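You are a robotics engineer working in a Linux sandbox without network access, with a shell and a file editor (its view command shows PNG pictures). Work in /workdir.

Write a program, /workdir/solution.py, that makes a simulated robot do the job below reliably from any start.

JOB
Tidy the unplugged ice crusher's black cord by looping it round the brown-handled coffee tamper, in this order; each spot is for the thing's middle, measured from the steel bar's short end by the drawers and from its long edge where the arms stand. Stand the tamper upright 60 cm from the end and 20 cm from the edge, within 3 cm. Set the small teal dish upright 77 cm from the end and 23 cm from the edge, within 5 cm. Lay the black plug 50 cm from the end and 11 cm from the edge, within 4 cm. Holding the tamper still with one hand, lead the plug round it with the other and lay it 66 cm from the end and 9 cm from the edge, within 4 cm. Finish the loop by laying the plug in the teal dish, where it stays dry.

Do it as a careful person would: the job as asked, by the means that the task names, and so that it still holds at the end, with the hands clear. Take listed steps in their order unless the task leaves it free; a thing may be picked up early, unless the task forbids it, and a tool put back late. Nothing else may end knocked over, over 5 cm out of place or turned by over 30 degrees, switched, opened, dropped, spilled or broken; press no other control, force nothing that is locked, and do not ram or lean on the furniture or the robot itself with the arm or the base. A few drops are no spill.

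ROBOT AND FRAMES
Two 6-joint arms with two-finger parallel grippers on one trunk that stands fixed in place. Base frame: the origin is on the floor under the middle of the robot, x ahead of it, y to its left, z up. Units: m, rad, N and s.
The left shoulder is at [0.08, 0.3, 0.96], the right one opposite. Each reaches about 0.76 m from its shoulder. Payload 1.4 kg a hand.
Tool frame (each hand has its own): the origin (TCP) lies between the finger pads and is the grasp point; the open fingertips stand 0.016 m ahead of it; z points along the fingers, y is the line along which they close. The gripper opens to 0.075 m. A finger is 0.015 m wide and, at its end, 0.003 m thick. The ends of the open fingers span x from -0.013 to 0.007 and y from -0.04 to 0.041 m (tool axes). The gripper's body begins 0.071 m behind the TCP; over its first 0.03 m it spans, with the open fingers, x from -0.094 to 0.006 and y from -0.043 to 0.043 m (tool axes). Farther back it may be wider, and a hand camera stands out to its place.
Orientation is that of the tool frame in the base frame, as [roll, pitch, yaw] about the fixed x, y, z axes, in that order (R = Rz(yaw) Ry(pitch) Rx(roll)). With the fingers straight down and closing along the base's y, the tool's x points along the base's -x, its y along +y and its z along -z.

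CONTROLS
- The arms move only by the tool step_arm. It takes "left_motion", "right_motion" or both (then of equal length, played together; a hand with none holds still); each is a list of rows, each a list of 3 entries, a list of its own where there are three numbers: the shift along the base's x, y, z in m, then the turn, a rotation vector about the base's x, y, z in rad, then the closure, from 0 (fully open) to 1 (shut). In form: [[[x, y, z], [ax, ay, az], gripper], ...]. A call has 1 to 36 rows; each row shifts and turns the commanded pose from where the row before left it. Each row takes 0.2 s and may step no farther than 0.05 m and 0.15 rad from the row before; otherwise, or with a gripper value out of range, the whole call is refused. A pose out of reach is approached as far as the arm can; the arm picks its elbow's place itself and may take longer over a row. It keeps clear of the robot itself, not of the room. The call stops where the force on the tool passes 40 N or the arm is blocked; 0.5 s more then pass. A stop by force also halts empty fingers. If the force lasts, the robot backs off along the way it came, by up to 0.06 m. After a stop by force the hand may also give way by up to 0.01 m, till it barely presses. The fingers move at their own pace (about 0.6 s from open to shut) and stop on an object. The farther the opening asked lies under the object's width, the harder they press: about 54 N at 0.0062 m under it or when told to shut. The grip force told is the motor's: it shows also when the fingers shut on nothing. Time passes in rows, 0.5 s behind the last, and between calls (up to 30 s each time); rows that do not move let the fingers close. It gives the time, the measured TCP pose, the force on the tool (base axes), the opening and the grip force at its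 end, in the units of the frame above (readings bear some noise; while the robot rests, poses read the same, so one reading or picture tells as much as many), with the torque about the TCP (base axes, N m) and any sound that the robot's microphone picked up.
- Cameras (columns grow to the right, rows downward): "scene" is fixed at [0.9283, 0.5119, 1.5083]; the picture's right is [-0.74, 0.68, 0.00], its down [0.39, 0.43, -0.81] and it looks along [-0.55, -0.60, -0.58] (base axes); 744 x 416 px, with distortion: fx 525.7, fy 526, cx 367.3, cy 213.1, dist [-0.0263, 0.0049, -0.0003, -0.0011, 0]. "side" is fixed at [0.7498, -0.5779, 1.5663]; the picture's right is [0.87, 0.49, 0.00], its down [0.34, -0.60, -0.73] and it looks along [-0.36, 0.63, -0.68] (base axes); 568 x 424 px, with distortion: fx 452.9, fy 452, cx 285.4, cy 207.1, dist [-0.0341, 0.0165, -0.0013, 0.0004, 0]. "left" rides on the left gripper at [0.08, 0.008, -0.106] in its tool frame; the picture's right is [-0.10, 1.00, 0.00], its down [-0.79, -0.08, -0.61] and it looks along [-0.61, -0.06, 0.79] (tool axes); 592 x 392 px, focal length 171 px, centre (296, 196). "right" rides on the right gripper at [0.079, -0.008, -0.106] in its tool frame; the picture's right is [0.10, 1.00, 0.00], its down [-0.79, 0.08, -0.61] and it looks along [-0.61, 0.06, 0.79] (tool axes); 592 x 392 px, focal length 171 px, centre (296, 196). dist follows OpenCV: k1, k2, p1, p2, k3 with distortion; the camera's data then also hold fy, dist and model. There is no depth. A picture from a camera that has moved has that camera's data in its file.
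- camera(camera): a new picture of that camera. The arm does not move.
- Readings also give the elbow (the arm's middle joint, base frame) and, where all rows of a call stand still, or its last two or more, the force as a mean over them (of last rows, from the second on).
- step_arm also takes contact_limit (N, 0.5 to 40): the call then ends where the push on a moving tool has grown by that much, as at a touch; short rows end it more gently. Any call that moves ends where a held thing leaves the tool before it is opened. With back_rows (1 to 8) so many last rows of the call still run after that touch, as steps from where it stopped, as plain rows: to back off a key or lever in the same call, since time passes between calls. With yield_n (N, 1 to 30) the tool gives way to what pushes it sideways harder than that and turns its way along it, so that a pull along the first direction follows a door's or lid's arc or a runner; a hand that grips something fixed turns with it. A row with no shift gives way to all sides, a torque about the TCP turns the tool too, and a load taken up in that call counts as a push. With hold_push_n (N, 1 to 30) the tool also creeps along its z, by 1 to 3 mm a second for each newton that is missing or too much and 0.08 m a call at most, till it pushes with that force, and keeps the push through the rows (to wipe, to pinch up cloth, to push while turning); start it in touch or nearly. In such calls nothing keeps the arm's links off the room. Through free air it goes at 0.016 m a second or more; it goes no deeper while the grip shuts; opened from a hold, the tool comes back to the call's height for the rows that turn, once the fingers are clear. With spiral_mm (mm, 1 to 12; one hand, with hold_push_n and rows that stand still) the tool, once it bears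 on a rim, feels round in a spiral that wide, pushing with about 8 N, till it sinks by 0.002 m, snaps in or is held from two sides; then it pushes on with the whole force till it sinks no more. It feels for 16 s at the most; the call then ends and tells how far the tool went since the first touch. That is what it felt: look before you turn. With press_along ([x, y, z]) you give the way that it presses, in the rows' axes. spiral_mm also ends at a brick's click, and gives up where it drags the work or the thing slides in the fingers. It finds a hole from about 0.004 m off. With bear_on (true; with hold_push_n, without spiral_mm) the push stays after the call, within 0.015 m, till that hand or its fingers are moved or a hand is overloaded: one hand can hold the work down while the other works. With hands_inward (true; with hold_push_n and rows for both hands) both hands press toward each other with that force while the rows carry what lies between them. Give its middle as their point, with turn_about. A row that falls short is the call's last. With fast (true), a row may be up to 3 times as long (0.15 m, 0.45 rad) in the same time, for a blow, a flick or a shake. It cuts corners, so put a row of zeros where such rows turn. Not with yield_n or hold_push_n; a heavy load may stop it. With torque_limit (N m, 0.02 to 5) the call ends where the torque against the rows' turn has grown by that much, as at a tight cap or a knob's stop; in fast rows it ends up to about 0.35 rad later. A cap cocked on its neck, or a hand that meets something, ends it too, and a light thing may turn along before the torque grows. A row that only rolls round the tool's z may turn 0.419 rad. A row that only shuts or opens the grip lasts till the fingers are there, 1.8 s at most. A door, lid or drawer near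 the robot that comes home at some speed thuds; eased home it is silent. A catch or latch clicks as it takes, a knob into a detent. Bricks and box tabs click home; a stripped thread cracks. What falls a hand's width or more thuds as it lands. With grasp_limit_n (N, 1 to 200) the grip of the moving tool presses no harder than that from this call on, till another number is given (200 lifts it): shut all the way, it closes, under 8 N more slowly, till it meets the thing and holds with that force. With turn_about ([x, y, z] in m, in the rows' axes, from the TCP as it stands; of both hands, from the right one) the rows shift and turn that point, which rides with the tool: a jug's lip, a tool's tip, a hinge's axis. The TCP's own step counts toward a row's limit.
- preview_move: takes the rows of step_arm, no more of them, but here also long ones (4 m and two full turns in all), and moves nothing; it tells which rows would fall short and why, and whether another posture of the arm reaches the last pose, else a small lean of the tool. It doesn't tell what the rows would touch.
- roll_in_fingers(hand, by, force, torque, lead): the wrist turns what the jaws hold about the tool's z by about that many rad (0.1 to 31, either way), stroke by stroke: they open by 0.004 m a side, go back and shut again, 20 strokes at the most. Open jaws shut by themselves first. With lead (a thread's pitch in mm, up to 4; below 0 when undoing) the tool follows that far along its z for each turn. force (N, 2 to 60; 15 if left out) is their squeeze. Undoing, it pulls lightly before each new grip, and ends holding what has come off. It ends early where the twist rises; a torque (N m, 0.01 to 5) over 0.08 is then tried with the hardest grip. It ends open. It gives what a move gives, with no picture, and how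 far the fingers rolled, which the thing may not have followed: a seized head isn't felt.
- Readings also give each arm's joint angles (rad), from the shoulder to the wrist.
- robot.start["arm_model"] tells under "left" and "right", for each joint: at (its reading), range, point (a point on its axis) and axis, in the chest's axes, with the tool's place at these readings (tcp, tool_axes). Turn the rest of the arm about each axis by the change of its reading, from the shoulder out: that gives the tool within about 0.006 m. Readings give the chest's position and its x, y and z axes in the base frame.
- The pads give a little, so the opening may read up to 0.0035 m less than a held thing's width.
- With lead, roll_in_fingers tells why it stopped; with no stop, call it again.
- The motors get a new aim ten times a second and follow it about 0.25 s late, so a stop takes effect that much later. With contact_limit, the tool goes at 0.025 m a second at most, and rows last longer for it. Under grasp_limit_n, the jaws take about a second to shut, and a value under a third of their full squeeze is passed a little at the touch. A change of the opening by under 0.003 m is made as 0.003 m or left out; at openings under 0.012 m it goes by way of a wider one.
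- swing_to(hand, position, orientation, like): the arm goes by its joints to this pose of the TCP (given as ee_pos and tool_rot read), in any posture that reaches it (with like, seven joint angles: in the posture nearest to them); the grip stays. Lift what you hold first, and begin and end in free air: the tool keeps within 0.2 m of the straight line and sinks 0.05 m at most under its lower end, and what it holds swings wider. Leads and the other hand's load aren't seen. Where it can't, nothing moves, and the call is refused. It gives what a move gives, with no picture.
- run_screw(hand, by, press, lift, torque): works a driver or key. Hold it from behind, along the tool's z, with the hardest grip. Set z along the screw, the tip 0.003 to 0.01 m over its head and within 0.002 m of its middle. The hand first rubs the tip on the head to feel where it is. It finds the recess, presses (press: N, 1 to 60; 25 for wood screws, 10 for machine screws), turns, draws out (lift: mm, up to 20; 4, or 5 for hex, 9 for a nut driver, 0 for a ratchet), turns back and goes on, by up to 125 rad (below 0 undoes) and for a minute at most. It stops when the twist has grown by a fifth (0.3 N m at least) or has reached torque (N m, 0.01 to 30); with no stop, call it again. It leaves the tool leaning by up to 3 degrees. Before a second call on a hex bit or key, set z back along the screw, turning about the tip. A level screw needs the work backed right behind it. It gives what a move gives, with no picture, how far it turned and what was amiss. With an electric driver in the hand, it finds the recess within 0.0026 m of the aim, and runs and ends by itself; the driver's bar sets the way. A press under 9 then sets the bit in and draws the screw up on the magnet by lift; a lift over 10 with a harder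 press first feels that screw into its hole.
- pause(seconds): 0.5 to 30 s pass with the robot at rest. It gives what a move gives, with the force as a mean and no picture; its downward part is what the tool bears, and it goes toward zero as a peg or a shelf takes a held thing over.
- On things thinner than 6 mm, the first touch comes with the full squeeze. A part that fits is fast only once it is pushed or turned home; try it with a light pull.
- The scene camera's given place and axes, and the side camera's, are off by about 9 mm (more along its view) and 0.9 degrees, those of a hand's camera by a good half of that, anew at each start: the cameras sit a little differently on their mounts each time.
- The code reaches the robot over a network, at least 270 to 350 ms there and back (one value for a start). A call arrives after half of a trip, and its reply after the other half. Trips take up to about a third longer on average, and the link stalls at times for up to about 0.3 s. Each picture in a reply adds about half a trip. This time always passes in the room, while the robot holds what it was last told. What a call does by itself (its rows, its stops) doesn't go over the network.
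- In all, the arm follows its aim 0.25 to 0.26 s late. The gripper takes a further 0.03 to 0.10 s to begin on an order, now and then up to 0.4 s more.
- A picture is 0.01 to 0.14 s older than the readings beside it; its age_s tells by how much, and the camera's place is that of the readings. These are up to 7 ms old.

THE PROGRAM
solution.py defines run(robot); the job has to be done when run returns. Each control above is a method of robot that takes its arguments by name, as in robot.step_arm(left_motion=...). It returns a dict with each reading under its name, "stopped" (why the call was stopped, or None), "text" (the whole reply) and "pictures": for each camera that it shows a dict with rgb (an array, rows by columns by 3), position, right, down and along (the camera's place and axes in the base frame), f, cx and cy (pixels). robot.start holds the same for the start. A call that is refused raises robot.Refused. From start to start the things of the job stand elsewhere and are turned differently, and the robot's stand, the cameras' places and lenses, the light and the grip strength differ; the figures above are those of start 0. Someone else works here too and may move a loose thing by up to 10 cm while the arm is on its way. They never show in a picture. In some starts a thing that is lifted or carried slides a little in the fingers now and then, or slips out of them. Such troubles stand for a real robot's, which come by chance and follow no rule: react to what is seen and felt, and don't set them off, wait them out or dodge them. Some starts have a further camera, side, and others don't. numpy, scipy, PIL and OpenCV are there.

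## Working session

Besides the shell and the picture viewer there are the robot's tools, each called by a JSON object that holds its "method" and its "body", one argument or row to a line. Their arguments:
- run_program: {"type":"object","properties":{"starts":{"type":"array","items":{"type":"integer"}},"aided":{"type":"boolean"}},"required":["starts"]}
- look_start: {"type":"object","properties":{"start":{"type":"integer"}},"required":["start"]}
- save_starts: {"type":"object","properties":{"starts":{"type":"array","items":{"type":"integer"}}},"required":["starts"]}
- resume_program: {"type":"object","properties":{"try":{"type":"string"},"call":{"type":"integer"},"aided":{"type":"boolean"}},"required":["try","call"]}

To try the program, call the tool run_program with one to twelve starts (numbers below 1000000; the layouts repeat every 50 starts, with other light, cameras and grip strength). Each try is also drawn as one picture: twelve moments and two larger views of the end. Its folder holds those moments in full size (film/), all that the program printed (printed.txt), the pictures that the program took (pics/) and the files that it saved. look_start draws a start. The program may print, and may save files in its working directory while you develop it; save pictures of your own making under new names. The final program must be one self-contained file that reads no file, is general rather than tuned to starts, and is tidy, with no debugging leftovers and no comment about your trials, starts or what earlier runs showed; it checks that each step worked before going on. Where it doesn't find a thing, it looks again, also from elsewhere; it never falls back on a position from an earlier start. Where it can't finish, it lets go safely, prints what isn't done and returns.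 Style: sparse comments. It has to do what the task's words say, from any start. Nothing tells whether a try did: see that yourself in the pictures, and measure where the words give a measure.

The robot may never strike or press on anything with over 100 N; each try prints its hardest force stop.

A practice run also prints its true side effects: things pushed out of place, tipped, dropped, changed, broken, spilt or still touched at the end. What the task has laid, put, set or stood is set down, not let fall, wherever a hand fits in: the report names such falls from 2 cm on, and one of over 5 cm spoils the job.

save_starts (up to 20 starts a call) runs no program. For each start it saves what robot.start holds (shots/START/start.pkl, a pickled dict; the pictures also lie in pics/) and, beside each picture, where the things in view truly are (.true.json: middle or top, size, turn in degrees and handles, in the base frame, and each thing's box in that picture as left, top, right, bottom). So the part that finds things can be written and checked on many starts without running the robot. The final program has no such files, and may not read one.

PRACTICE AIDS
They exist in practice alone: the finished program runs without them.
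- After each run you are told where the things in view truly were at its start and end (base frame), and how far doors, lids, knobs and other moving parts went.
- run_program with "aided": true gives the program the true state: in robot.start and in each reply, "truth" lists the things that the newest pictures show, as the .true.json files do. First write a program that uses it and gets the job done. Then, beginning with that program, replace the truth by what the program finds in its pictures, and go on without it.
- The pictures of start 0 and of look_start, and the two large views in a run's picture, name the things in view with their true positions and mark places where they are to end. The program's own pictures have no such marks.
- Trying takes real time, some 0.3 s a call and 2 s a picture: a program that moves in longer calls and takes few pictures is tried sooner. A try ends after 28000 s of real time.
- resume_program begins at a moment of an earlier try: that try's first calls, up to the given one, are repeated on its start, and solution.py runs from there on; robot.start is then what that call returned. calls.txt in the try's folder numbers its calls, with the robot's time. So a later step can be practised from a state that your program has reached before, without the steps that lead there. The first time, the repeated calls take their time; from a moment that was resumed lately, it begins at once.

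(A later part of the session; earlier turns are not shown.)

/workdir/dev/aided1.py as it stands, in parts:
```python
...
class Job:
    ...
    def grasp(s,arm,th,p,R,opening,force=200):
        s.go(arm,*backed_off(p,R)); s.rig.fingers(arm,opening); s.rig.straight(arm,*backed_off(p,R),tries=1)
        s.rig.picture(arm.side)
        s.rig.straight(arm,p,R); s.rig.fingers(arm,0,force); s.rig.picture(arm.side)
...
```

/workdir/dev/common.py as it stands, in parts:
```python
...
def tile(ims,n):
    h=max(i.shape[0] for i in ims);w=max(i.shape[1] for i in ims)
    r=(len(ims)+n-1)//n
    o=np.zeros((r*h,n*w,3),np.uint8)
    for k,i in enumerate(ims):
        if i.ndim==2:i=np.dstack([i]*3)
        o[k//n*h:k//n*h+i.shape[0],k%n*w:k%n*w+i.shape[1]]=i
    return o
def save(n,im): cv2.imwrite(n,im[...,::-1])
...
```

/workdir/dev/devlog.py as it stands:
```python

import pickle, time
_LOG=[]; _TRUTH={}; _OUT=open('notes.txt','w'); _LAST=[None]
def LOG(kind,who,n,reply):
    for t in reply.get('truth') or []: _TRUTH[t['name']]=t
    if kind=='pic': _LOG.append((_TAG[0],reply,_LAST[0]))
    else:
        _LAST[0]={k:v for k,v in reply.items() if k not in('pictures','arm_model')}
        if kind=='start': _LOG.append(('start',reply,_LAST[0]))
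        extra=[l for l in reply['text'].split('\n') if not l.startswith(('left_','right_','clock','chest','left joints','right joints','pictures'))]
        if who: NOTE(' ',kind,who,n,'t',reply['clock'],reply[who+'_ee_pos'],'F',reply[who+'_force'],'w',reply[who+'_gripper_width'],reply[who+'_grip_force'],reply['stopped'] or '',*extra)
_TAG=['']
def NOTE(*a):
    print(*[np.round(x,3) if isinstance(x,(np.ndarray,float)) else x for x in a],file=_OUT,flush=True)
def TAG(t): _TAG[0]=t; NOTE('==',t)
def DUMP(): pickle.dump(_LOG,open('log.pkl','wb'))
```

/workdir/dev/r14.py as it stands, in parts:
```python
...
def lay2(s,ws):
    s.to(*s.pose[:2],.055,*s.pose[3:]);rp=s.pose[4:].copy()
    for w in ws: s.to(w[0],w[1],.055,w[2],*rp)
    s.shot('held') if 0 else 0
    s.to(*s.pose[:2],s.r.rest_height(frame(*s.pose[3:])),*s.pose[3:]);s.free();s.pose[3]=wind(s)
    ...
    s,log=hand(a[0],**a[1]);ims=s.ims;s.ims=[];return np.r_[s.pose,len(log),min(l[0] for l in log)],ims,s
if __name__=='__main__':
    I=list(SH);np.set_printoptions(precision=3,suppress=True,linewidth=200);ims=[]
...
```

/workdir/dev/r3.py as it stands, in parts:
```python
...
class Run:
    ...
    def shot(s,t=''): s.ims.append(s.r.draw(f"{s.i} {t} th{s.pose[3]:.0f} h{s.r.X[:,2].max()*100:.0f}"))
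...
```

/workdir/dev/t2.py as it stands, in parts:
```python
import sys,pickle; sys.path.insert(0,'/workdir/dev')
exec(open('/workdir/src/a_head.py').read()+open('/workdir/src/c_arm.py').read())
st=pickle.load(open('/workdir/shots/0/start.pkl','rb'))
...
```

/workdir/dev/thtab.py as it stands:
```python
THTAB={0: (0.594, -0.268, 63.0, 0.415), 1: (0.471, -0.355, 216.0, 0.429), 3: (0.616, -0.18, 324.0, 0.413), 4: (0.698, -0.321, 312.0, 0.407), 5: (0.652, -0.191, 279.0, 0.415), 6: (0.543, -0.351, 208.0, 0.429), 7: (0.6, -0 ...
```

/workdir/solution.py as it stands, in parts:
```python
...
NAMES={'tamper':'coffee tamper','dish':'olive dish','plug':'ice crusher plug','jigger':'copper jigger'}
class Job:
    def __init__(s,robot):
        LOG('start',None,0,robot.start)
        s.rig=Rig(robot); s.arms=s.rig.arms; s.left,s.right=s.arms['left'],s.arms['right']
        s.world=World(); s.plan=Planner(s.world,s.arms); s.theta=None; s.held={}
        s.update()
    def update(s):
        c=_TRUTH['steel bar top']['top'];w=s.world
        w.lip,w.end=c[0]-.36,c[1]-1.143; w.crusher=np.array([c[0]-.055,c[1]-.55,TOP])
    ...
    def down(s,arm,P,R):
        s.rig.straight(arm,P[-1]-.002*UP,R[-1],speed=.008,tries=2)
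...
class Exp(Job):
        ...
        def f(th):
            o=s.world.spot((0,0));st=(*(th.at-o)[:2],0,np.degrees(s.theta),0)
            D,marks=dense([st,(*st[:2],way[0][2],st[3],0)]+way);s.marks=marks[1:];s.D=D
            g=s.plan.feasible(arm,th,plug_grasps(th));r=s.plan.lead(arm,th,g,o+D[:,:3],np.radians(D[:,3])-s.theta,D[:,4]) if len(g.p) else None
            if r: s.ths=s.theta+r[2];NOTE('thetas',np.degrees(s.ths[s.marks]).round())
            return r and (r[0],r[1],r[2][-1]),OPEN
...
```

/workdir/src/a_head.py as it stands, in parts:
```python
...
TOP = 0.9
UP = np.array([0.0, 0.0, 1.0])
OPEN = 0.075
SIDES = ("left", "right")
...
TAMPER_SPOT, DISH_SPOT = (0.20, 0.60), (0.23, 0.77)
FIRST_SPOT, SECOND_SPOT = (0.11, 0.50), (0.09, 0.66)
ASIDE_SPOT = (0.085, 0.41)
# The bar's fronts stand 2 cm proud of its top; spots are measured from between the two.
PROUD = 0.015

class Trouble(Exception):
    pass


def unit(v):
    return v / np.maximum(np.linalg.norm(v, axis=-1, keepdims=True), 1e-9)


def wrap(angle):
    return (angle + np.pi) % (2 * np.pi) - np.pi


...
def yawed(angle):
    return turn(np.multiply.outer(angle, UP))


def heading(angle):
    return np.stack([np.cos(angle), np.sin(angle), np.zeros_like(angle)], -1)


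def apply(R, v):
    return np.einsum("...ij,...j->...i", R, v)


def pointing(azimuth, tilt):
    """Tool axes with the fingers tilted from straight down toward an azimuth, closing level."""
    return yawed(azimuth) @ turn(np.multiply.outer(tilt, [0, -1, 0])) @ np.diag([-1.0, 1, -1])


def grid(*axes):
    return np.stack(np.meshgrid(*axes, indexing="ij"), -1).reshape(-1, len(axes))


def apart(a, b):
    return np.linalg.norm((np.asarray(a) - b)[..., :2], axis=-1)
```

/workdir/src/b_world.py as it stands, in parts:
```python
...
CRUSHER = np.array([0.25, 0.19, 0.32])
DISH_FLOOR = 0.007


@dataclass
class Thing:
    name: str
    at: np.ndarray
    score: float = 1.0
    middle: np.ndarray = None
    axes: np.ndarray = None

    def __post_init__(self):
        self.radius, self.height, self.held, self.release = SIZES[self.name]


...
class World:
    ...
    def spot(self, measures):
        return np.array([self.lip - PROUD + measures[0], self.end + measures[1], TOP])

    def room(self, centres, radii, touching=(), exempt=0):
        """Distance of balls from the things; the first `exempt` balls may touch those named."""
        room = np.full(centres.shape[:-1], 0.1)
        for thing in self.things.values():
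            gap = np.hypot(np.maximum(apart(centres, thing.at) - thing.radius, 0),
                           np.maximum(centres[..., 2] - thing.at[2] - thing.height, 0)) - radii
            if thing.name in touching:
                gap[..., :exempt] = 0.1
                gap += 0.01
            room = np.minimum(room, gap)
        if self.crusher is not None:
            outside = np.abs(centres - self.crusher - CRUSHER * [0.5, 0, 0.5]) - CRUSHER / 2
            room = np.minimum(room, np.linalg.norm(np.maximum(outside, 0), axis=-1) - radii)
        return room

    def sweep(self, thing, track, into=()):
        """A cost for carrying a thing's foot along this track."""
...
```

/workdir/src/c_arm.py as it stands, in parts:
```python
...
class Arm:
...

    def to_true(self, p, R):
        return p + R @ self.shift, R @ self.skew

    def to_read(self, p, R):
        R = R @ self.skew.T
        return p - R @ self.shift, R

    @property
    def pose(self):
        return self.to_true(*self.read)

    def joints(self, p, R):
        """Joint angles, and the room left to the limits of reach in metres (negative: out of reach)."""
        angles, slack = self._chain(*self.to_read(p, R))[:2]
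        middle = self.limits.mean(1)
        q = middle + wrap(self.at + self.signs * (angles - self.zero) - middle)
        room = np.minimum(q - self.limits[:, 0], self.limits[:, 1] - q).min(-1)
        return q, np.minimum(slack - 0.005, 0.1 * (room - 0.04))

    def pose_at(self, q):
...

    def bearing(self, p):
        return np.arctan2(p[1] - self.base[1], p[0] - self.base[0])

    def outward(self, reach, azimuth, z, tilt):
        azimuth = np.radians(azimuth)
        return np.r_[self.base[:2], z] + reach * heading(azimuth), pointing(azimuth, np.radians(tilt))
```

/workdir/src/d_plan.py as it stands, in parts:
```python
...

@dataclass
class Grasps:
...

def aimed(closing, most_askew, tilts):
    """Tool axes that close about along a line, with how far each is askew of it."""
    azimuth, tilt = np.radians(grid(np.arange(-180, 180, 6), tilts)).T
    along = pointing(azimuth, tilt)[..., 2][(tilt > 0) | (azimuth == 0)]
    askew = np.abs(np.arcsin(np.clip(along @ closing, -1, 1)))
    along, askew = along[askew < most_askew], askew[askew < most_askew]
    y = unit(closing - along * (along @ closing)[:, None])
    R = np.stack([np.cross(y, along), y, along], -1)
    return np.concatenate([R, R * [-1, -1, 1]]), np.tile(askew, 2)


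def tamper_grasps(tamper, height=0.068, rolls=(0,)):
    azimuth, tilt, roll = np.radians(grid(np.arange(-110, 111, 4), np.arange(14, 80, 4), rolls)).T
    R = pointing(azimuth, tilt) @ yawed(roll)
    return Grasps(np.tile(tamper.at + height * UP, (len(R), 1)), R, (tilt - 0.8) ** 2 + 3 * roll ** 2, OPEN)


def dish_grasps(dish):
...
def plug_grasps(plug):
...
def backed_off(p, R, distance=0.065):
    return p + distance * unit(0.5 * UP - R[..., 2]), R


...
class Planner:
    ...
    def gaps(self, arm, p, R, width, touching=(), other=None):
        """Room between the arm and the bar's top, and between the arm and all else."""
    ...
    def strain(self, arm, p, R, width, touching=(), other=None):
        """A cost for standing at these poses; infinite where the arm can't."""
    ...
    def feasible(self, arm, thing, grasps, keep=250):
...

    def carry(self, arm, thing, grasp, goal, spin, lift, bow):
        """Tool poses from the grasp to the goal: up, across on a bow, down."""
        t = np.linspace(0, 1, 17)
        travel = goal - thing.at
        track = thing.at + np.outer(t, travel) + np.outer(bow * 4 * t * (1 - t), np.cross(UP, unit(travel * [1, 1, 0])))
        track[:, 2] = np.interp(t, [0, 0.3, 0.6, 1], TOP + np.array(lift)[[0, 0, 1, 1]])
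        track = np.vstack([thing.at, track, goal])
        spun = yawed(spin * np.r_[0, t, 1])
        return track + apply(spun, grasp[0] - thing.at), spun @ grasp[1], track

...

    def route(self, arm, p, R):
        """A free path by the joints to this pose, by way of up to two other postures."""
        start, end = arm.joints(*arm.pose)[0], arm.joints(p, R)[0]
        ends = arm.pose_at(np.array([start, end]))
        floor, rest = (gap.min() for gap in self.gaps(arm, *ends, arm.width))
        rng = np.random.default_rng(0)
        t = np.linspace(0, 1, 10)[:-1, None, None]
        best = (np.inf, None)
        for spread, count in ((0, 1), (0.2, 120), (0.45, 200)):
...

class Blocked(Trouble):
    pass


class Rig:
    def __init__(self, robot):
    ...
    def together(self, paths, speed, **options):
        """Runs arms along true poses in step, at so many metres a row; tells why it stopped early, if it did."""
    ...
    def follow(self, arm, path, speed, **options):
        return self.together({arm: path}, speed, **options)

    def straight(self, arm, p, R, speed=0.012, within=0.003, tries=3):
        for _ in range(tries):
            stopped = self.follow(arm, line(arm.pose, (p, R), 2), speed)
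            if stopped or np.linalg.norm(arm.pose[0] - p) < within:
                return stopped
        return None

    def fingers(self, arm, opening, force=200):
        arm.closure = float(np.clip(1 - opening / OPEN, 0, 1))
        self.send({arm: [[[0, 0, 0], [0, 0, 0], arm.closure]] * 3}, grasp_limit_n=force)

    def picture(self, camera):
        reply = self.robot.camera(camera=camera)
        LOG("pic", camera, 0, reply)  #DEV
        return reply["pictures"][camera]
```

View /workdir/view/m.png

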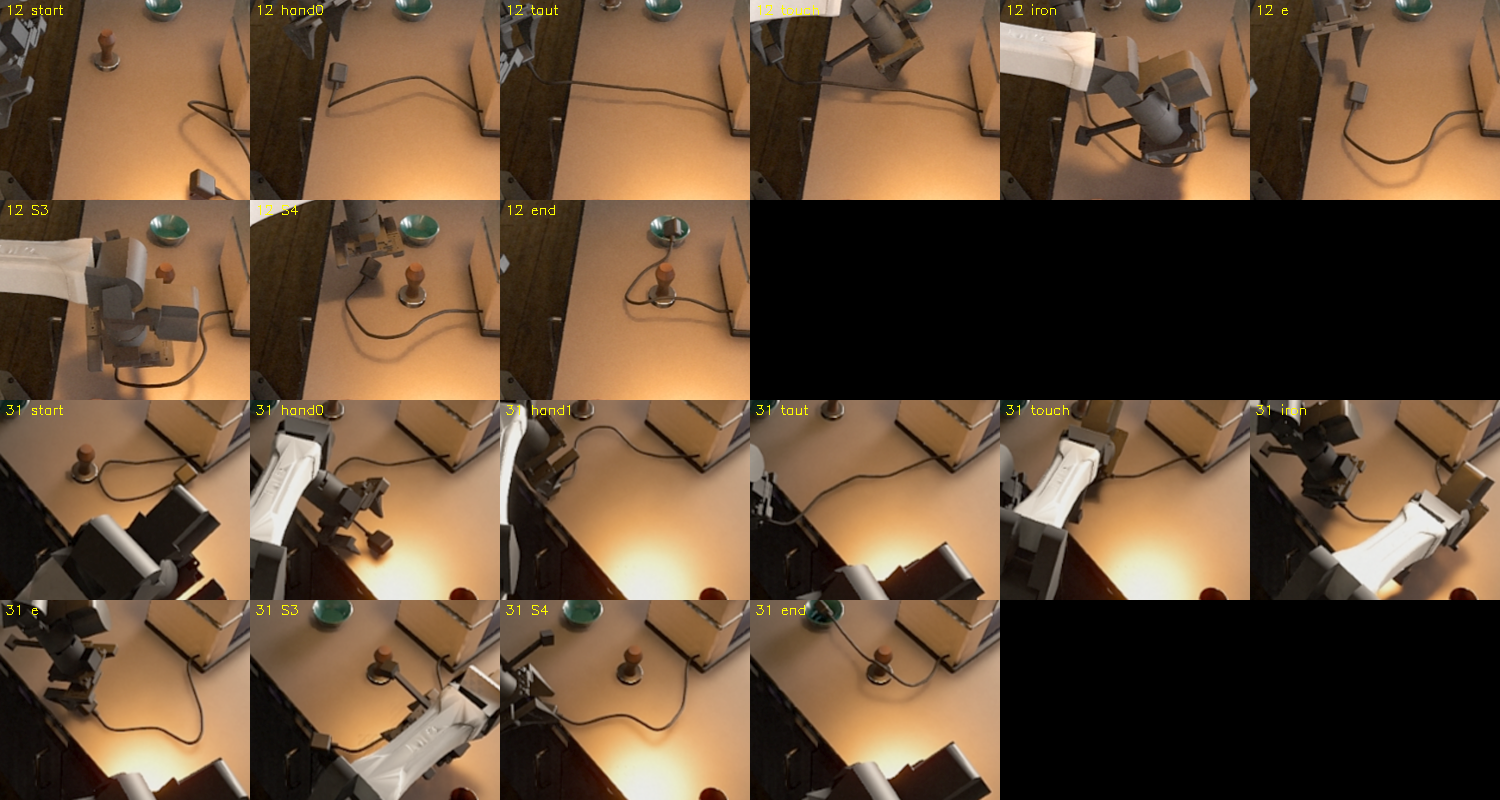

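```bash
cd /workdir; cp -r src src_v1
python3 - <<'E'
import re
p='src/a_head.py';s=open(p).read()
s=s.replace('''ASIDE_SPOT = (0.085, 0.41)
''','')
s=s.replace('''def grid(*axes):''','''def bearing(v):
    return np.arctan2(v[..., 1], v[..., 0])


def grid(*axes):''')
open(p,'w').write(s)
p='src/b_world.py';s=open(p).read()
s=s.replace('''DISH_FLOOR = 0.007
''','''DISH_FLOOR = 0.007
# The cord's length, where it leaves the crusher's front, and how far from the plug's middle it ends.
CORD, OUTLET, RELIEF = 0.415, np.array([-0.005, -0.07, 0.05]), 0.031
''')
s=s.replace('''    axes: np.ndarray = None

''','''    axes: np.ndarray = None
    twist: float = None

''')
s=s.replace('''    def room(self''','''    @property
    def anchor(self):
        return self.crusher + OUTLET

    def room(self''')
open(p,'w').write(s)
p='src/c_arm.py';s=open(p).read()
s=s.replace("0.1 * (room - 0.04))","0.08 * (room - 0.08))")
s=s.replace('''    def bearing(self, p):
        return np.arctan2(p[1] - self.base[1], p[0] - self.base[0])

''','')
open(p,'w').write(s)
E
cat > src/g_job.py <<'E'


# ---------------------------------------------------------------- the job

TRAVEL, CARRY, CREEP = 0.035, 0.013, 0.008
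HANDOVER = (0.06, 0.75)
REST = (0.08, 0.585)
# Where each bend is pressed into the cord, along it from the crusher, and where the plug is held meanwhile.
BENDS = ((0.185, (0.06, 0.63)), (0.14, (0.06, 0.63)), (0.26, (0.11, 0.605)), (0.20, (0.11, 0.605)))


@dataclass
class Move:
    cost: float
    p: np.ndarray
    R: np.ndarray
    opening: float
    spins: np.ndarray = None
    track: np.ndarray = None
    marks: list = None

    def part(self, first, last):
        return self.p[first:last + 1], self.R[first:last + 1]


class Job:
    def __init__(self, robot):
        self.rig = Rig(robot)
        self.left, self.right = (self.rig.arms[side] for side in SIDES)
        self.world = World()
        self.things = self.world.things
        self.plan = Planner(self.world, self.rig.arms)
        self.eyes = Eyes(self.rig, self.world)

    def go(self, arm, p, R):
        for _ in range(3):
            if not self.rig.follow(arm, self.plan.route(arm, p, R), TRAVEL):
                return
        raise Trouble(f"the {arm.side} arm is blocked")

    def home(self, arm):
        self.go(arm, *arm.outward(0.27, 10 if arm is self.left else -10, 1.1, 28))

    def find(self, arm, name):
        self.eyes.look(arm, name)
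        return self.things[name]

    def take(self, arm, name, planner, force=200):
        """Grips a thing as the planner says, after a close look, and gives the planned move."""
        for _ in range(6):
            thing = self.things[name]
            move = planner(thing)
            if move is None:
                raise Trouble(f"the {arm.side} hand can't move the {name}")
            NOTE("plan", name, arm.side, move.cost, "tilt", np.degrees(np.arccos(-move.R[0, 2, 2])), "y", move.R[0, :, 1])  #DEV
            self.go(arm, *backed_off(move.p[0], move.R[0]))
            if apart(self.find(arm, name).at, thing.at) > 0.006:
                continue
            self.rig.fingers(arm, move.opening)
            self.rig.straight(arm, *backed_off(move.p[0], move.R[0], 0.03), tries=1)
            self.rig.straight(arm, move.p[0], move.R[0])
            self.rig.fingers(arm, 0, force)
            self.rig.picture(arm.side)  #DEV
            if arm.width > 0.4 * thing.held:
                move.p = move.p + arm.pose[0] - move.p[0]
                return move
            print("missed", name, arm.width)  #DEV
            self.release(arm, move.opening)
            self.find(arm, name)
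        raise Trouble(f"the {name} could not be gripped")

    def release(self, arm, opening):
        self.rig.fingers(arm, opening)
        self.rig.straight(arm, *backed_off(*arm.pose), tries=1)
        self.rig.fingers(arm, OPEN)

    def carry(self, arm, name, path):
        stopped = self.rig.follow(arm, path, CARRY) or self.rig.straight(arm, path[0][-1], path[1][-1], tries=1)
        if stopped: print("carry", stopped)  #DEV
        if arm.width < 0.4 * self.things[name].held:
            raise Slipped(f"the {name} slipped")

    def put(self, arm, name, move, first=0):
        thing = self.things[name]
        try:
            if first == 0:
                self.rig.straight(arm, move.p[1], move.R[1], tries=1)
            self.carry(arm, name, move.part(first + 1, len(move.p) - 2))
            self.rig.straight(arm, move.p[-1] - 0.002 * UP, move.R[-1], CREEP, tries=2)
        except Slipped:
            pass
        SEE("down")  #DEV
        self.release(arm, thing.release)
        if name == "plug":
            thing.twist += move.spins[-1]
        return self.find(arm, name)

    def shift(self, arm, name, goal):
        def planner(thing):
            grasps = tamper_grasps(thing) if name == "tamper" else dish_grasps(thing)
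            return self.plan.transfer(arm, thing, grasps, goal)
        return self.put(arm, name, self.take(arm, name, planner))

    def leading(self, arm, way, into=()):
        """A planner for a way of rows (place, height, wished heading of the cord in degrees, weight of that wish)."""
        def planner(plug):
            rows = [np.r_[self.world.spot(place) + lift * UP, np.radians(wish) - plug.twist, weight]
                    for place, lift, wish, weight in way]
            rows = [np.r_[plug.at, 0, 0], np.r_[plug.at[:2], rows[0][2], 0, 0]] + rows
            return self.plan.lead(arm, plug, np.array(rows), into)
        return planner

    def lay(self, arm, way, floor=0.0, into=()):
        way = way + [(way[-1][0], floor, *way[-1][2:])]
        return self.put(arm, "plug", self.take(arm, "plug", self.leading(arm, way, into)))

    def park_tamper(self):
        world, tamper = self.world, self.things["tamper"]
        places = world.spot((0, 0)) + grid(np.arange(0.08, 0.3, 0.02), np.arange(0.8, 1.1, 0.02), [0])
        cost = (apart(places, tamper.at) + 0.5 * apart(places, world.spot(TAMPER_SPOT))
                + 5 * np.maximum(0.13 - apart(places, self.things["dish"].at), 0)
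                + 5 * np.maximum(0.19 - apart(places, world.spot(HANDOVER)), 0)
                + 5 * np.maximum(0.26 - apart(places, world.spot(TAMPER_SPOT)), 0)
                + 3 * np.maximum(apart(places, self.left.base) - 0.6, 0))
        self.shift(self.left, "tamper", places[cost.argmin()])
        self.home(self.left)

    def stretching(self):
        world = self.world
        taut = world.anchor + (CORD - 0.012) * heading(np.radians(165)) - RELIEF * heading(np.radians(-45))
        way = [(world.measures(taut), 0.02, -45, 1)] + [(place, 0.02, -70, 0.6) for _, place in BENDS]
        return self.leading(self.left, way + [(REST, 0.015, -70, 1), (REST, 0, -70, 1)])

    def hand_over(self):
        """The right hand unwinds the cord and lays the plug where the left can take it."""
        for _ in range(6):
            plug = self.things["plug"]
            twist = np.degrees(plug.twist)
            if twist < 80 and self.world.measures(plug.at)[1] > 0.62 and self.stretching()(plug):
                return self.home(self.right)
            if twist > 110:
                way = [((0.14, 0.40), 0.025, twist - 50, 0.1)] if self.world.measures(plug.at)[0] > 0.2 and twist > 200 else []
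                way += [(place, 0.025, twist - 130, 0.1) for place in ((0.02, 0.46), (-0.07, 0.5), (-0.02, 0.66), HANDOVER)]
            else:
                wish = max(twist - 100, -30) if twist > -30 else max(twist, -45)
                way = [((0.05, 0.58), 0.02, (twist + wish) / 2, 0.1)] if self.world.measures(plug.at)[1] < 0.56 else []
                way += [(HANDOVER, 0.02, wish, 0.3)]
            TAG(f"hand{_}")  #DEV
            self.lay(self.right, way)
            SEE()  #DEV
        raise Trouble("the cord could not be unwound")

    def bend_cord(self):
        """The left hand holds the plug while the right presses the cord into a bight round the tamper's spot."""
        world, left, right, rig = self.world, self.left, self.right, self.rig
        move = self.take(left, "plug", self.stretching())
        plug, marks = self.things["plug"], move.marks[2:]
        self.carry(left, "plug", move.part(1, marks[0]))
        SEE("taut")  #DEV
        ends = move.track + RELIEF * heading(plug.twist + move.spins)
        anchor = world.anchor

        def corner(k, along, slack):
            span = apart(ends[k], anchor)
            angle = np.arccos(np.clip((along ** 2 + span ** 2 - (CORD - slack - along) ** 2) / (2 * along * span), -1, 1))
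            return anchor + along * heading(bearing(ends[k] - anchor) + angle)

        first = np.arange(marks[0], marks[1] + 1)
        strokes = [[(marks[0], anchor + 0.2 * heading(np.radians(146)))]
                   + [(k, corner(k, BENDS[0][0], slack)) for k, slack in zip(first, np.linspace(0.006, 0.02, len(first)))]]
        for (along, _), before, k in zip(BENDS[1:], marks[1:], marks[2:]):
            tip, inside = corner(k, along, 0.02), (anchor + ends[k]) / 2
            strokes.append([(before, 0.65 * strokes[-1][-1][1] + 0.35 * inside), (k, 0.65 * tip + 0.35 * inside), (k, tip)])
        strokes.append([(k, 0.7 * tip + 0.3 * world.spot(TAMPER_SPOT))])
        index, tips = (np.array(part) for part in zip(*sum(strokes, [])))
        del self.things["plug"]
        tips[:, 2] = TOP
        p, R = self.plan.poke(right, tips, (move.p[index], move.R[index]))
        rig.fingers(right, 0, 10)
        self.go(right, p[0] + 0.07 * UP, R[0])
        rig.straight(right, p[0] + 0.025 * UP, R[0], tries=1)
        aim = p[0] - 0.014 * UP
        rig.straight(right, aim, R[0], CREEP, tries=1)
        NOTE("over", right.pose[0][2] - aim[2])  #DEV
        rig.straight(right, right.pose[0] + max(right.pose[0][2] - aim[2] - 0.004, 0) * UP, R[0], CREEP, tries=1)
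        done = 0
        for stroke in strokes:
            part = slice(done, done + len(stroke))
            p[:, 2] += right.pose[0][2] - p[max(done - 1, 0), 2]
            stopped = rig.together({right: (p[part], R[part]), left: (move.p[index[part]], move.R[index[part]])}, 0.011)
            done += len(stroke)
            lag = right.pose[0] - p[done - 1]  #DEV
            if not stopped and apart(right.pose[0], p[done - 1]) > 0.008:
                rig.straight(right, np.r_[p[done - 1, :2], right.pose[0][2]], R[done - 1], CREEP, tries=1)
            NOTE("lag", lag, right.pose[0] - p[done - 1], left.pose[0] - move.p[index[done - 1]], stopped)  #DEV
            SEE(f"push{done}")  #DEV
        self.release(right, 0)
        self.home(right)
        self.things["plug"] = plug
        self.put(left, "plug", move, marks[-3])
        self.home(left)

    def hold_tamper(self, aim):
        def planner(tamper):
            return self.plan.hold(self.left, tamper, self.right, self.leading(self.right, aim)(self.things["plug"]))
        self.take(self.left, "tamper", planner, 20)

    def lay_at(self, spot, aim, way):
        for _ in range(3):
            plug = self.lay(self.right, way(aim))
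            miss = self.world.measures(plug.at) - spot
            SEE()  #DEV
            if np.linalg.norm(miss) < 0.03:
                return
            aim = aim - np.clip(0.5 * miss, -0.025, 0.025)
        print("not within")

    def run(self):
        world, left, right = self.world, self.left, self.right
        for arm in (left, right):
            p, R = arm.pose
            self.rig.straight(arm, np.r_[p[:2], max(0.97, p[2])], R, TRAVEL, tries=1)
            self.go(arm, *arm.outward(0.3, -10 if arm is left else 0, 1.11, 30))
        self.eyes.look(left)
        self.eyes.look(right)
        TAG("start"); SEE()  #DEV
        TAG("park")  #DEV
        self.park_tamper()
        self.hand_over()
        TAG("bend")  #DEV
        self.bend_cord()
        self.eyes.look(right)
        SEE()  #DEV
        TAG("tamper")  #DEV
        self.shift(left, "tamper", world.spot(TAMPER_SPOT))
        TAG("dish")  #DEV
        self.shift(left, "dish", world.spot((0.22, 0.78)))
        self.home(left)
        self.eyes.look(left)
        TAG("S3")  #DEV
        self.lay_at(FIRST_SPOT, np.array([0.12, 0.485]), lambda aim: [(aim, 0.012, -55, 0.3)])
        TAG("S4")  #DEV
        self.home(right)
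        self.eyes.look(right)
        way = lambda aim: [((0.085, 0.58), 0.012, -60, 0.1)] * (world.measures(self.things["plug"].at)[1] < 0.56) + [(aim, 0.012, -65, 0.1)]
        aim = np.array([0.08, 0.67])
        self.hold_tamper(way(aim))
        self.lay_at(SECOND_SPOT, aim, way)
        self.home(right)
        self.release(left, OPEN)
        self.find(left, "plug")
        TAG("S5")  #DEV
        dish = world.measures(self.things["dish"].at)
        self.lay(left, [((0.15, 0.75), 0.045, -70, 0.2), (dish, 0.045, -60, 0.3)], DISH_FLOOR, ("dish",))
        self.home(left)
        self.eyes.look(left)
        SEE()  #DEV


def run(robot):
    try:
        Job(robot).run()
    except Trouble as trouble:
        print("Not done:", trouble)
    finally: DUMP()  #DEV
E
python3 - <<'E'
p='/workdir/src/b_world.py';s=open(p).read()
s=s.replace('''    @property
    def anchor''','''    def measures(self, at):
        return (at - self.spot((0, 0)))[..., :2]

    @property
    def anchor''')
open(p,'w').write(s)
p='/workdir/src/a_head.py';s=open(p).read()
s=s.replace('''class Trouble(Exception):
    pass
''','''class Trouble(Exception):
    pass


class Slipped(Trouble):
    pass
''')
open(p,'w').write(s)
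p='/workdir/src/d_plan.py';s=open(p).read()
a=s.index('    def carry(self');b=s.index('    def route(')
s=s[:a]+'''    def carry(self, thing, grasp, goal, spin, bow, lift=0.015):
        """Tool poses from the grasp to the goal: up, across on a bow, down."""
        t = np.linspace(0, 1, 17)
        travel = goal - thing.at
        track = thing.at + np.outer(t, travel) + np.outer(bow * 4 * t * (1 - t), np.cross(UP, unit(travel))) + lift * UP
        track = np.vstack([thing.at, track, goal])
        spun = yawed(spin * np.r_[0, t, 1])
        return track + apply(spun, grasp[0] - thing.at), spun @ grasp[1], track

    def transfer(self, arm, thing, grasps, goal):
        """The cheapest grasp and carry that bring a round thing to the goal."""
        grasps = self.feasible(arm, thing, grasps)
        touching = (thing.name,)
        index, spin = grid(np.arange(len(grasps.p)), np.radians(np.arange(-96, 97, 8))).T
        index = index.astype(int)
        p, R = goal + apply(yawed(spin), grasps.p[index] - thing.at), yawed(spin) @ grasps.R[index]
        cost = np.where(arm.joints(p, R)[1] > 0, grasps.cost[index] + 0.1 * spin ** 2, np.inf)
        order = np.argsort(cost)[:min(np.isfinite(cost).sum(), 4000)]
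        cost = (cost[order] + self.strain(arm, p[order], R[order], thing.release, touching)
                + 0.3 * self.strain(arm, *backed_off(p[order], R[order]), thing.release, touching))
        best = None
        for k in np.argsort(cost)[:60]:
            if not np.isfinite(cost[k]) or best and cost[k] > best.cost:
                break
            i = index[order[k]]
            for rank, bow in enumerate((0, 0.04, -0.04, 0.09, -0.09)):
                *path, track = self.carry(thing, (grasps.p[i], grasps.R[i]), goal, spin[order[k]], bow)
                total = (cost[k] + 0.1 * rank + self.strain(arm, *path, thing.held, touching).mean()
                         + self.world.sweep(thing, track))
                if np.isfinite(total) and (best is None or total < best.cost):
                    best = Move(total, *path, grasps.opening)
        return best

    def lead(self, arm, plug, way, into=()):
        """The cheapest grasp and turns that take the plug along rows of (place, wished turn, weight of the wish)."""
        counts = np.ceil(np.maximum(np.linalg.norm(np.diff(way[:, :3], axis=0), axis=1) / 0.025, np.abs(np.diff(way[:, 3])) / 0.35))
        marks = np.r_[0, np.cumsum(np.maximum(counts, 1))].astype(int)
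        rows = np.stack([np.interp(np.arange(marks[-1] + 1), marks, column) for column in way.T], 1)
        grasps = self.feasible(arm, plug, plug_grasps(plug))
        if not len(grasps.p):
            return None
        grasps = grasps[np.unique((np.linspace(0, 1, 120) ** 1.5 * (len(grasps.p) - 1)).astype(int))]
        touching = ("plug", *into)
        spins = np.radians(np.arange(-220, 141, 10))
        offsets, R = apply(yawed(spins), (grasps.p - plug.at)[:, None]), yawed(spins) @ grasps.R[:, None]
        total = np.where(spins == 0, grasps.cost[:, None], np.inf)
        change = np.abs(spins[:, None] - spins)
        change = np.where(change < 0.55, 0.3 * change ** 2, np.inf)
        trace = []
        for k, row in enumerate(rows[1:], 1):
            options = total[:, None] + (change if 1 < k < marks[-1] else np.where(change > 0, np.inf, 0))
            trace.append(options.argmin(2))
            total = options.min(2) + row[4] * (spins - row[3]) ** 2
            live = total < total.min() + 25
            total[~live] = np.inf
            total[live] += 0.3 * self.strain(arm, row[:3] + offsets[live], R[live], plug.held, touching)
        live = np.isfinite(total)
        for distance in (0, 0.065):
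            total[live] += 0.5 * self.strain(arm, *backed_off(rows[-1, :3] + offsets[live], R[live], distance), plug.release, touching)
        if not np.isfinite(total).any():
            return None
        i, j = np.unravel_index(total.argmin(), total.shape)
        index = [j]
        for came in reversed(trace):
            index.insert(0, came[i, index[0]])
        NOTE("twists", np.degrees(plug.twist + spins[index][marks]).round())  #DEV
        return Move(total.min(), rows[:, :3] + offsets[i, index], R[i, index], OPEN, spins[index], rows[:, :3], marks)

    def poke(self, arm, tips, mates):
        """Poses that put the shut fingertips on these points, clear of the other arm at its poses."""
        leans = np.radians(grid(np.arange(-40, 31, 10), np.arange(21, 56, 3)))
        R = pointing(bearing(tips - arm.base)[:, None] + leans[:, 0], np.broadcast_to(leans[:, 1], (len(tips), len(leans))))
        p = tips[:, None] - 0.016 * R[..., 2] - 0.007 * R[..., 0, None][..., 2, :] * UP
        change = 12 * ((leans[:, None] - leans) ** 2).sum(-1)
        total, trace = np.zeros(len(leans)), []
        for k in range(len(tips)):
            reach = arm.joints(p[k], R[k])[1]
            gap = self.gaps(arm, p[k], R[k], 0, other=(mates[0][k], mates[1][k]))[1]
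            trace.append((total + change).argmin(1))
            total = ((total + change).min(1) + leans[:, 1] + 0.5 * np.abs(leans[:, 0] + 0.15) + 100 * np.maximum(0.035 - gap, 0)
                     + 60 * np.maximum(0.025 - reach, 0) + np.where((reach > 0) & (gap > 0.005), 0, np.inf))
        if not np.isfinite(total).any():
            raise Trouble("there is no room to bend the cord")
        index = [total.argmin()]
        for came in reversed(trace[1:]):
            index.insert(0, came[index[0]])
        p, R = p[np.arange(len(tips)), index], R[np.arange(len(tips)), index]
        NOTE("poke", np.degrees(leans[index]).T.round(), np.array([self.gaps(arm, p[k], R[k], 0, other=(mates[0][k], mates[1][k]))[1] for k in range(len(p))]))  #DEV
        return p, R

    def hold(self, arm, tamper, mate, move):
        """The grasp on the tamper that leaves most room for the other arm's move."""
        grasps = tamper_grasps(tamper, 0.073, (-20, -10, 0, 10, 20))
        grasps.p -= 0.004 * grasps.R[..., 2]
        grasps.cost *= 0.1
        grasps = self.feasible(arm, tamper, grasps)
        if move is None or not len(grasps.p):
            return None
        poses = [(move.p[-1], move.R[-1]), backed_off(move.p[-1], move.R[-1]), (move.p[-4], move.R[-4])]
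        gap = np.min([self.gaps(arm, grasps.p, grasps.R, tamper.held, ("tamper",), pose)[1] for pose in poses], 0)
        k = np.argmax(gap - 0.01 * grasps.cost)
        NOTE("hold gap", gap[k], grasps.R[k, :, 2])  #DEV
        return Move(0, grasps.p[k:k + 1], grasps.R[k:k + 1], OPEN)

'''+s[b:]
s=s.replace('''class Blocked(Trouble):
    pass


''','')
j=open('/workdir/src/g_job.py').read()
a=j.index('@dataclass');b=j.index('class Job')
s=s.replace('def aimed(',j[a:b]+'def aimed(')
open('/workdir/src/g_job.py','w').write(j[:a]+j[b:])
open(p,'w').write(s)
E
cat > dev/aided3.py <<'E'

NAMES={'tamper':'coffee tamper','dish':'olive dish','plug':'ice crusher plug','jigger':'copper jigger'}
_E=[None]
class Eyes:
    def __init__(s,rig,world):
        LOG('start',None,0,rig.robot.start);s.rig,s.world=rig,world;_E[0]=s;s.first=True;s.update()
    def update(s,names=NAMES):
        c=_TRUTH['steel bar top']['top'];w=s.world
        w.lip,w.end=c[0]-.36,c[1]-1.143; w.crusher=np.array([c[0]-.045,c[1]-.55,TOP])
        for n in names:
            if NAMES[n] not in _TRUTH: continue
            t=_TRUTH[NAMES[n]];th=Thing(n,np.r_[t['centre'][:2],TOP])
            if n=='plug':
                y=np.radians(t['yaw']);th.axes=yawed(y);th.middle=np.array(t['centre'])+[0,0,.010 if t['tilt']<30 else .004]
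                if n in w.things: old=w.things[n].twist
                else: old=np.radians(min(THTAB.values(),key=lambda v:apart(v[:2],th.at[:2]))[2])
                th.twist=old+wrap(y-np.pi/2-old)
            w.things[n]=th
    def look(s,arm,*names):
        s.rig.picture(arm.side);s.update(names or NAMES)
def SEE(sub=None):
    s=_E[0];tag=_TAG[0]
    if sub: _TAG[0]=tag+' '+sub
    s.rig.picture('scene');_TAG[0]=tag
    if sub: return
    o=s.world.spot((0,0));f=lambda n:((np.array(_TRUTH[NAMES[n]]['centre'])-o)*1000).round().astype(int)
    t=_TRUTH['ice crusher plug'];a=(tag,*f('plug'),'th',round(np.degrees(s.world.things['plug'].twist)),'tilt',t['tilt'],*(('tamper',*f('tamper')[:2],'dish',*f('dish')[:2]) if tag=='S5' else ()))
    print(*a);NOTE(*a)
E
cat > build.sh <<'E'
cat src/a_head.py dev/devlog.py src/b_world.py src/c_arm.py src/d_plan.py dev/thtab.py dev/aided3.py src/g_job.py > solution.py
E
sh build.sh; export OMP_NUM_THREADS=1; python3 dev/mock.py 12 0 1
```

```text
0 165s 126 calls cpu 2: start 139 425 21 th 64 tilt 7
hand0 60 750 19 th 24 tilt 7
hand1 60 750 17 th -16 tilt 7
hand2 60 750 15 th -16 tilt 7
hand3 60 750 13 th -16 tilt 7
hand4 60 750 11 th -16 tilt 7
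hand5 60 750 9 th -16 tilt 7
Not done: the cord could not be unwound
1 201s 129 calls cpu 5: start 166 388 20 th 216 tilt 19
hand0 60 750 18 th 186 tilt 19
hand1 60 750 16 th 126 tilt 19
hand2 60 750 14 th -4 tilt 19
hand3 60 750 12 th -24 tilt 19
hand4 60 750 10 th -24 tilt 19
hand5 60 750 8 th -24 tilt 19
Not done: the cord could not be unwound
```

```bash
cd /workdir; python3 - <<'E'
p='/workdir/src/g_job.py';s=open(p).read()
s=s.replace('''            if twist < 80 and self.world.measures(plug.at)[1] > 0.62 and self.stretching()(plug):
                return self.home(self.right)
''','''            if twist < 80 and self.world.measures(plug.at)[1] > 0.62:
                self.home(self.right)
                if self.stretching()(plug):
                    return
''')
s=s.replace("twist - 130, 0.1)","twist - 130, 0.4)").replace("twist - 50, 0.1)","twist - 50, 0.4)").replace("(HANDOVER, 0.02, wish, 0.3)","(HANDOVER, 0.02, wish, 0.6)")
open(p,'w').write(s)
E
sh build.sh; export OMP_NUM_THREADS=1; python3 dev/mock.py 12 0 1; grep -h 'twists\|poke\|hold\|plan' /tmp/mock/1/notes.txt
```

```text
0 227s 136 calls cpu 3: S3 120 485 15 th -46 tilt 7
                                                                                                                                                        ~~~~~^^^
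  File "solution.py", line 860, in run
    Job(robot).run()
    ~~~~~~~~~~~~~~^^
  File "solution.py", line 845, in run
    self.hold_tamper(way(aim))
                     ~~~^^^^^
  File "solution.py", line 843, in <lambda>
    way = lambda aim: [((0.085, 0.58), 0.012, -60, 0.1)] * (world.measures(self.things["plug"].at)[1] < 0.56) + [(aim, 0.012, -65, 0.1)]
                      ~~~~~~~~~~~~~~~~~~~~~~~~~~~~~~~~~~~^~~~~~~~~~~~~~~~~~~~~~~~~~~~~~~~~~~~~~~~~~~~~~~~~~~~
TypeError: can't multiply sequence by non-int of type 'numpy.bool'
1 263s 154 calls cpu 4: S3 120 485 12 th -64 tilt 19
                                                                                                                                                        ~~~~~^^^
  File "solution.py", line 860, in run
    Job(robot).run()
    ~~~~~~~~~~~~~~^^
  File "solution.py", line 845, in run
    self.hold_tamper(way(aim))
                     ~~~^^^^^
  File "solution.py", line 843, in <lambda>
    way = lambda aim: [((0.085, 0.58), 0.012, -60, 0.1)] * (world.measures(self.things["plug"].at)[1] < 0.56) + [(aim, 0.012, -65, 0.1)]
                      ~~~~~~~~~~~~~~~~~~~~~~~~~~~~~~~~~~~^~~~~~~~~~~~~~~~~~~~~~~~~~~~~~~~~~~~~~~~~~~~~~~~~~~~
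TypeError: can't multiply sequence by non-int of type 'numpy.bool'
plan tamper left 0.0 tilt 46.0 y [0.766 0.643 0.   ]
twists [216. 206.  96.  96. 116. 156. 186.]
plan plug right 6.468 tilt 12.0 y [-0.588  0.809 -0.   ]
twists [186. 176.  56.  56.  56.  56.  66.]
plan plug right 2.863 tilt 28.0 y [-0.991 -0.127  0.043]
twists [ 66.  66. -44. -64. -64. -54. -54. -54. -54.]
twists [ 66.  66. -44. -64. -64. -54. -54. -54. -54.]
plan plug left 4.988 tilt 32.0 y [0.235 0.902 0.363]
poke [[-10. -10. -10. -10. -10. -10. -10. -10. -10. -10. -10. -10. -10. -10.
plan tamper left 0.007 tilt 50.0 y [0.719 0.695 0.   ]
plan dish left 0.002 tilt 24.0 y [ 0.791 -0.457  0.407]
twists [-54. -54. -64. -64.]
plan plug right 0.176 tilt 12.0 y [-0.803 -0.594 -0.042]
```

```bash
cd /workdir/dev; cat r10.py | head -30; cat > r18.py <<'E'
from r14 import *
def hand(i,I=None,d1=50,dT=100,H=(.06,.75),lim=110,U=-.07):
    s=Run(i);log=[];s.shot();atH=False
    for n in range(5):
        t=s.pose[3]
        if t<80 and atH: break
        pre=[(.14,.40,t-.4*dT)] if t>200 and s.pose[0]>.2 else []
        if t>lim and I: lay2(s,pre+[(.02,.45,t-.8*dT),(U,I[2],t-dT),(*I[:2],t-dT)])
        elif atH: lay2(s,[(-.02,.72,t-dT),(*H,t-dT)])
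        elif t>110: lay2(s,pre+[(.02,.46,t-.8*dT),(U,.5,t-dT),(-.02,.66,t-(dT+d1)/2),(*H,t-d1)]);atH=True
        else: lay2(s,[(U+.02,.55,t-d1-20),(-.02,.68,t-d1),(*H,t-d1)]);atH=True
        log.append(s.pose.copy());s.shot(f"r{s.pose[4]:.0f} u{s.pose[0]*100:.0f} t{s.pose[3]:.0f}")
    return s,log
def f(a):
    s,log=hand(a[0],**a[1]);ims=s.ims;s.ims=[]
    return np.r_[s.pose,len(log),min(l[0] for l in log),min(np.hypot(l[0]-.095,l[1]-.293) for l in log)],ims
if __name__=='__main__':
    from thtab import THTAB
    I=[i for i in SH if THTAB[i][2]>110];np.set_printoptions(precision=3,suppress=True,linewidth=200);ims=[]
    for k in({},dict(I=(.10,.42,.47)),dict(I=(.10,.42,.47),lim=150),dict(I=(.15,.62,.55))):
      with Pool(2) as p: out=p.map(f,[(i,k) for i in I])
      R=np.array([o[0] for o in out]);q=lambda v:np.percentile(v,[0,10,50,90,100])
      print(k,'\n u',q(R[:,0]),'v',q(R[:,1]),'th',q(R[:,3]).round(),'rolled',[(I[k],int(R[k,4])) for k in np.nonzero(abs(R[:,4])>45)[0]],'lays',R[:,6].mean().round(1),'umin',q(R[:,7])[:2],[I[k] for k in np.nonzero(R[:,7]<.03)[0]],'jig',q(R[:,8])[:2],flush=True)
      ims.append([(out[I.index(i)][1]+[out[0][1][0]*0]*5)[:5] for i in(3,4,5,27,46,30,1)])
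    save('/workdir/view/m.png',tile([im for a,b in zip(*ims[:2]) for im in a[:4]+b[1:]],8))
E
export OMP_NUM_THREADS=1; time python3 r18.py
```

```text
from r9 import *
import copy
def ironed(i,plug,azs,ths,slack,**k):
    s=Run(i,**k);r=s.r;L=SH[i]['L'];s.up(.02);s.polar(177,L+.031-.008,.05,-5);r.tamper=A([.16,.62]);r.held='post';s.to(*s.pose,tamper=A([.17,.555]))
    p0=s.pose[:2].copy();a0=np.degrees(np.arctan2(p0[1]-.523,p0[0]-.325))%360;d0=np.linalg.norm(p0-AN);v=A(plug)-AN;a1=np.degrees(np.arctan2(v[1],v[0]))%360;d1=np.linalg.norm(v)
    for t in np.linspace(0,1,6)[1:]:
        a=d2r(a0+t*(a1-a0));p=AN+(d0+t*(d1-d0))*A([np.cos(a),np.sin(a)]);th=-5+t*(ths[0]+5);s.to(*p,.045,th,tamper=ell(p,th,a0+12+t*(azs[0]-a0-12),L-slack-.018*t))
    for a,b in zip(azs,azs[1:]):
        for t in np.linspace(0,1,int(abs(b-a)/4)+2)[1:]:
            th=ths[0]+t*(ths[1]-ths[0]);s.to(*plug,.045,th,tamper=ell(plug,th,a+t*(b-a),L-slack-.018))
    s.shot(f'F{s.maxF:.0f}');s.to(*s.pose,tamper=r.tamper*.6+.4*A([.2,.6]));r.tamper=None;return s
def lay(s,ws,z=.031):
    s.to(*s.pose[:2],ws[0][3] if len(ws[0])>3 else .045,*s.pose[3:])
    for w in ws: s.to(w[0],w[1],w[3] if len(w)>3 else .045,w[2])
    s.to(*s.pose[:2],z,s.pose[3]);s.free();return s.pose[:2]
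def rest(s,th=-60):
    r=s.r;lay(s,[(.07,.585,th)]);r.tamper=A([.2,.6]);r.held=False;r.slide={'tamper':3.}
    e3=lay(s,[(.12,.48,th)])-(.11,.5);s.shot(f"{(e3*100).round().astype(int)}");t0=r.tamper.copy();r.held=True;r.slide={}
    e4=lay(s,[(.08,.58,th-15),(.09,.67,th-25)])-(.09,.66);s.shot(f"{(e4*100).round().astype(int)}")
    r.dish=A([.22,.78]);r.held=False;r.slide={'tamper':3.};e5=lay(s,[(.15,.75,-70,.075),(.22,.78,-50,.075)],.04)-r.dish;t5=np.linalg.norm(r.tamper-t0);F=np.linalg.norm(r.F.get('dish',np.zeros(3))[:2])
    s.shot(f"e{np.linalg.norm(e5)*100:.0f} t{t5*100:.0f} F{F:.1f}");return np.r_[e3,e4,np.linalg.norm(e5),t5,F/100,s.maxF]
C=[((.07,.66),(220,186),(-60,-80)),((.07,.6),(228,195),(-55,-80)),((.07,.6),(195,235),(-70,-50)),((.1,.6),(235,200),(-60,-85)),((.1,.6),(195,240),(-75,-60)),((.07,.66),(186,228),(-75,-55)),((.12,.64),(190,236),(-75,-65)),((.1,.6),(235,200,240),(-65,-65))]
def f(a):
    s=ironed(a[0],*C[a[1]],.005);return rest(s),s.ims
if __name__=='__main__':
    I=[0,1,5,8,10,13,16,17]
    with Pool(2) as p: out=p.map(f,[(i,c) for c in range(len(C)) for i in I])
    R=np.array([o[0] for o in out]).reshape(len(C),len(I),-1)[...,:7]*100
    for c in range(len(C)): print(C[c],'mean',R[c].mean(0).round(1),'sd',R[c].std(0).round(1))
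    save('/workdir/view/m.png',tile([im for c in range(len(C)) for j in(0,1) for im in out[c*len(I)+j][1]],8))
{} 
 u [0.043 0.054 0.063 0.067 0.079] v [0.705 0.721 0.745 0.755 0.758] th [-127.  -69.   36.   66.   78.] rolled [(6, -51), (24, -50), (27, -55), (47, -58)] lays 2.1 umin [0.043 0.054] [] jig [0.395 0.406]
{'I': (0.1, 0.42, 0.47)} 
 u [0.035 0.048 0.059 0.064 0.08 ] v [0.7   0.713 0.742 0.746 0.749] th [-222. -117.    6.   31.   43.] rolled [(3, -82)] lays 2.6 umin [0.035 0.048] [] jig [0.091 0.11 ]
{'I': (0.1, 0.42, 0.47), 'lim': 150} 
 u [0.043 0.057 0.062 0.073 0.08 ] v [0.7   0.713 0.742 0.747 0.752] th [-222. -113.   34.   63.   70.] rolled [(3, -82), (5, -49)] lays 2.2 umin [0.043 0.054] [] jig [0.107 0.112]
{'I': (0.15, 0.62, 0.55)} 
 u [0.059 0.06  0.062 0.068 0.139] v [0.616 0.699 0.743 0.746 0.747] th [-284.  -14.   10.   36.   88.] rolled [(3, -53), (4, -89), (46, -53)] lays 2.6 umin [0.059 0.06 ] [] jig [0.287 0.296]
real	0m38.970s
user	1m10.894s
sys	0m0.247s
```

```bash
cd /workdir; python3 - <<'E'
p='/workdir/src/g_job.py';s=open(p).read()
a=s.index('            if twist > 110:');b=s.index('            TAG(f"hand')
s=s[:a]+'''            depth, along = self.world.measures(plug.at)
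            wish = max(twist - 130, -30) if twist > -30 else max(twist, -45)
            if along > 0.62:
                way = [(-0.02, 0.72)]
            elif twist > 60:
                way = [(0.14, 0.41)] * int(depth > 0.2 and twist > 200) + [(0.02, 0.47), (-0.07, 0.52), (-0.02, 0.68)]
            else:
                way = [(0.05, 0.6)]
            way = [(place, 0.022, wish, 0.15) for place in way] + [(HANDOVER, 0.022, wish, 0.8)]
'''+s[b:]
s=s.replace('''* (world.measures(self.things["plug"].at)[1] < 0.56)''','''* int(world.measures(self.things["plug"].at)[1] < 0.56)''')
open(p,'w').write(s)
E
sh build.sh; export OMP_NUM_THREADS=1; python3 dev/mock.py 1 > /tmp/mock.txt; for i in $(seq 0 49); do echo $i $(grep -h '^start\|^hand\|^bend\|^S[345]' /tmp/mock/$i/notes.txt | awk '{printf "%s ", $6}') $(grep -h 'hold gap' /tmp/mock/$i/notes.txt | tail -1| awk '{print "gap",$3}') $(grep "^$i " /tmp/mock.txt | grep -o 'Not done.*\|Error.*'); done | paste - - | column -t -s$'\t'
```

```text
bash: column: command not found
```

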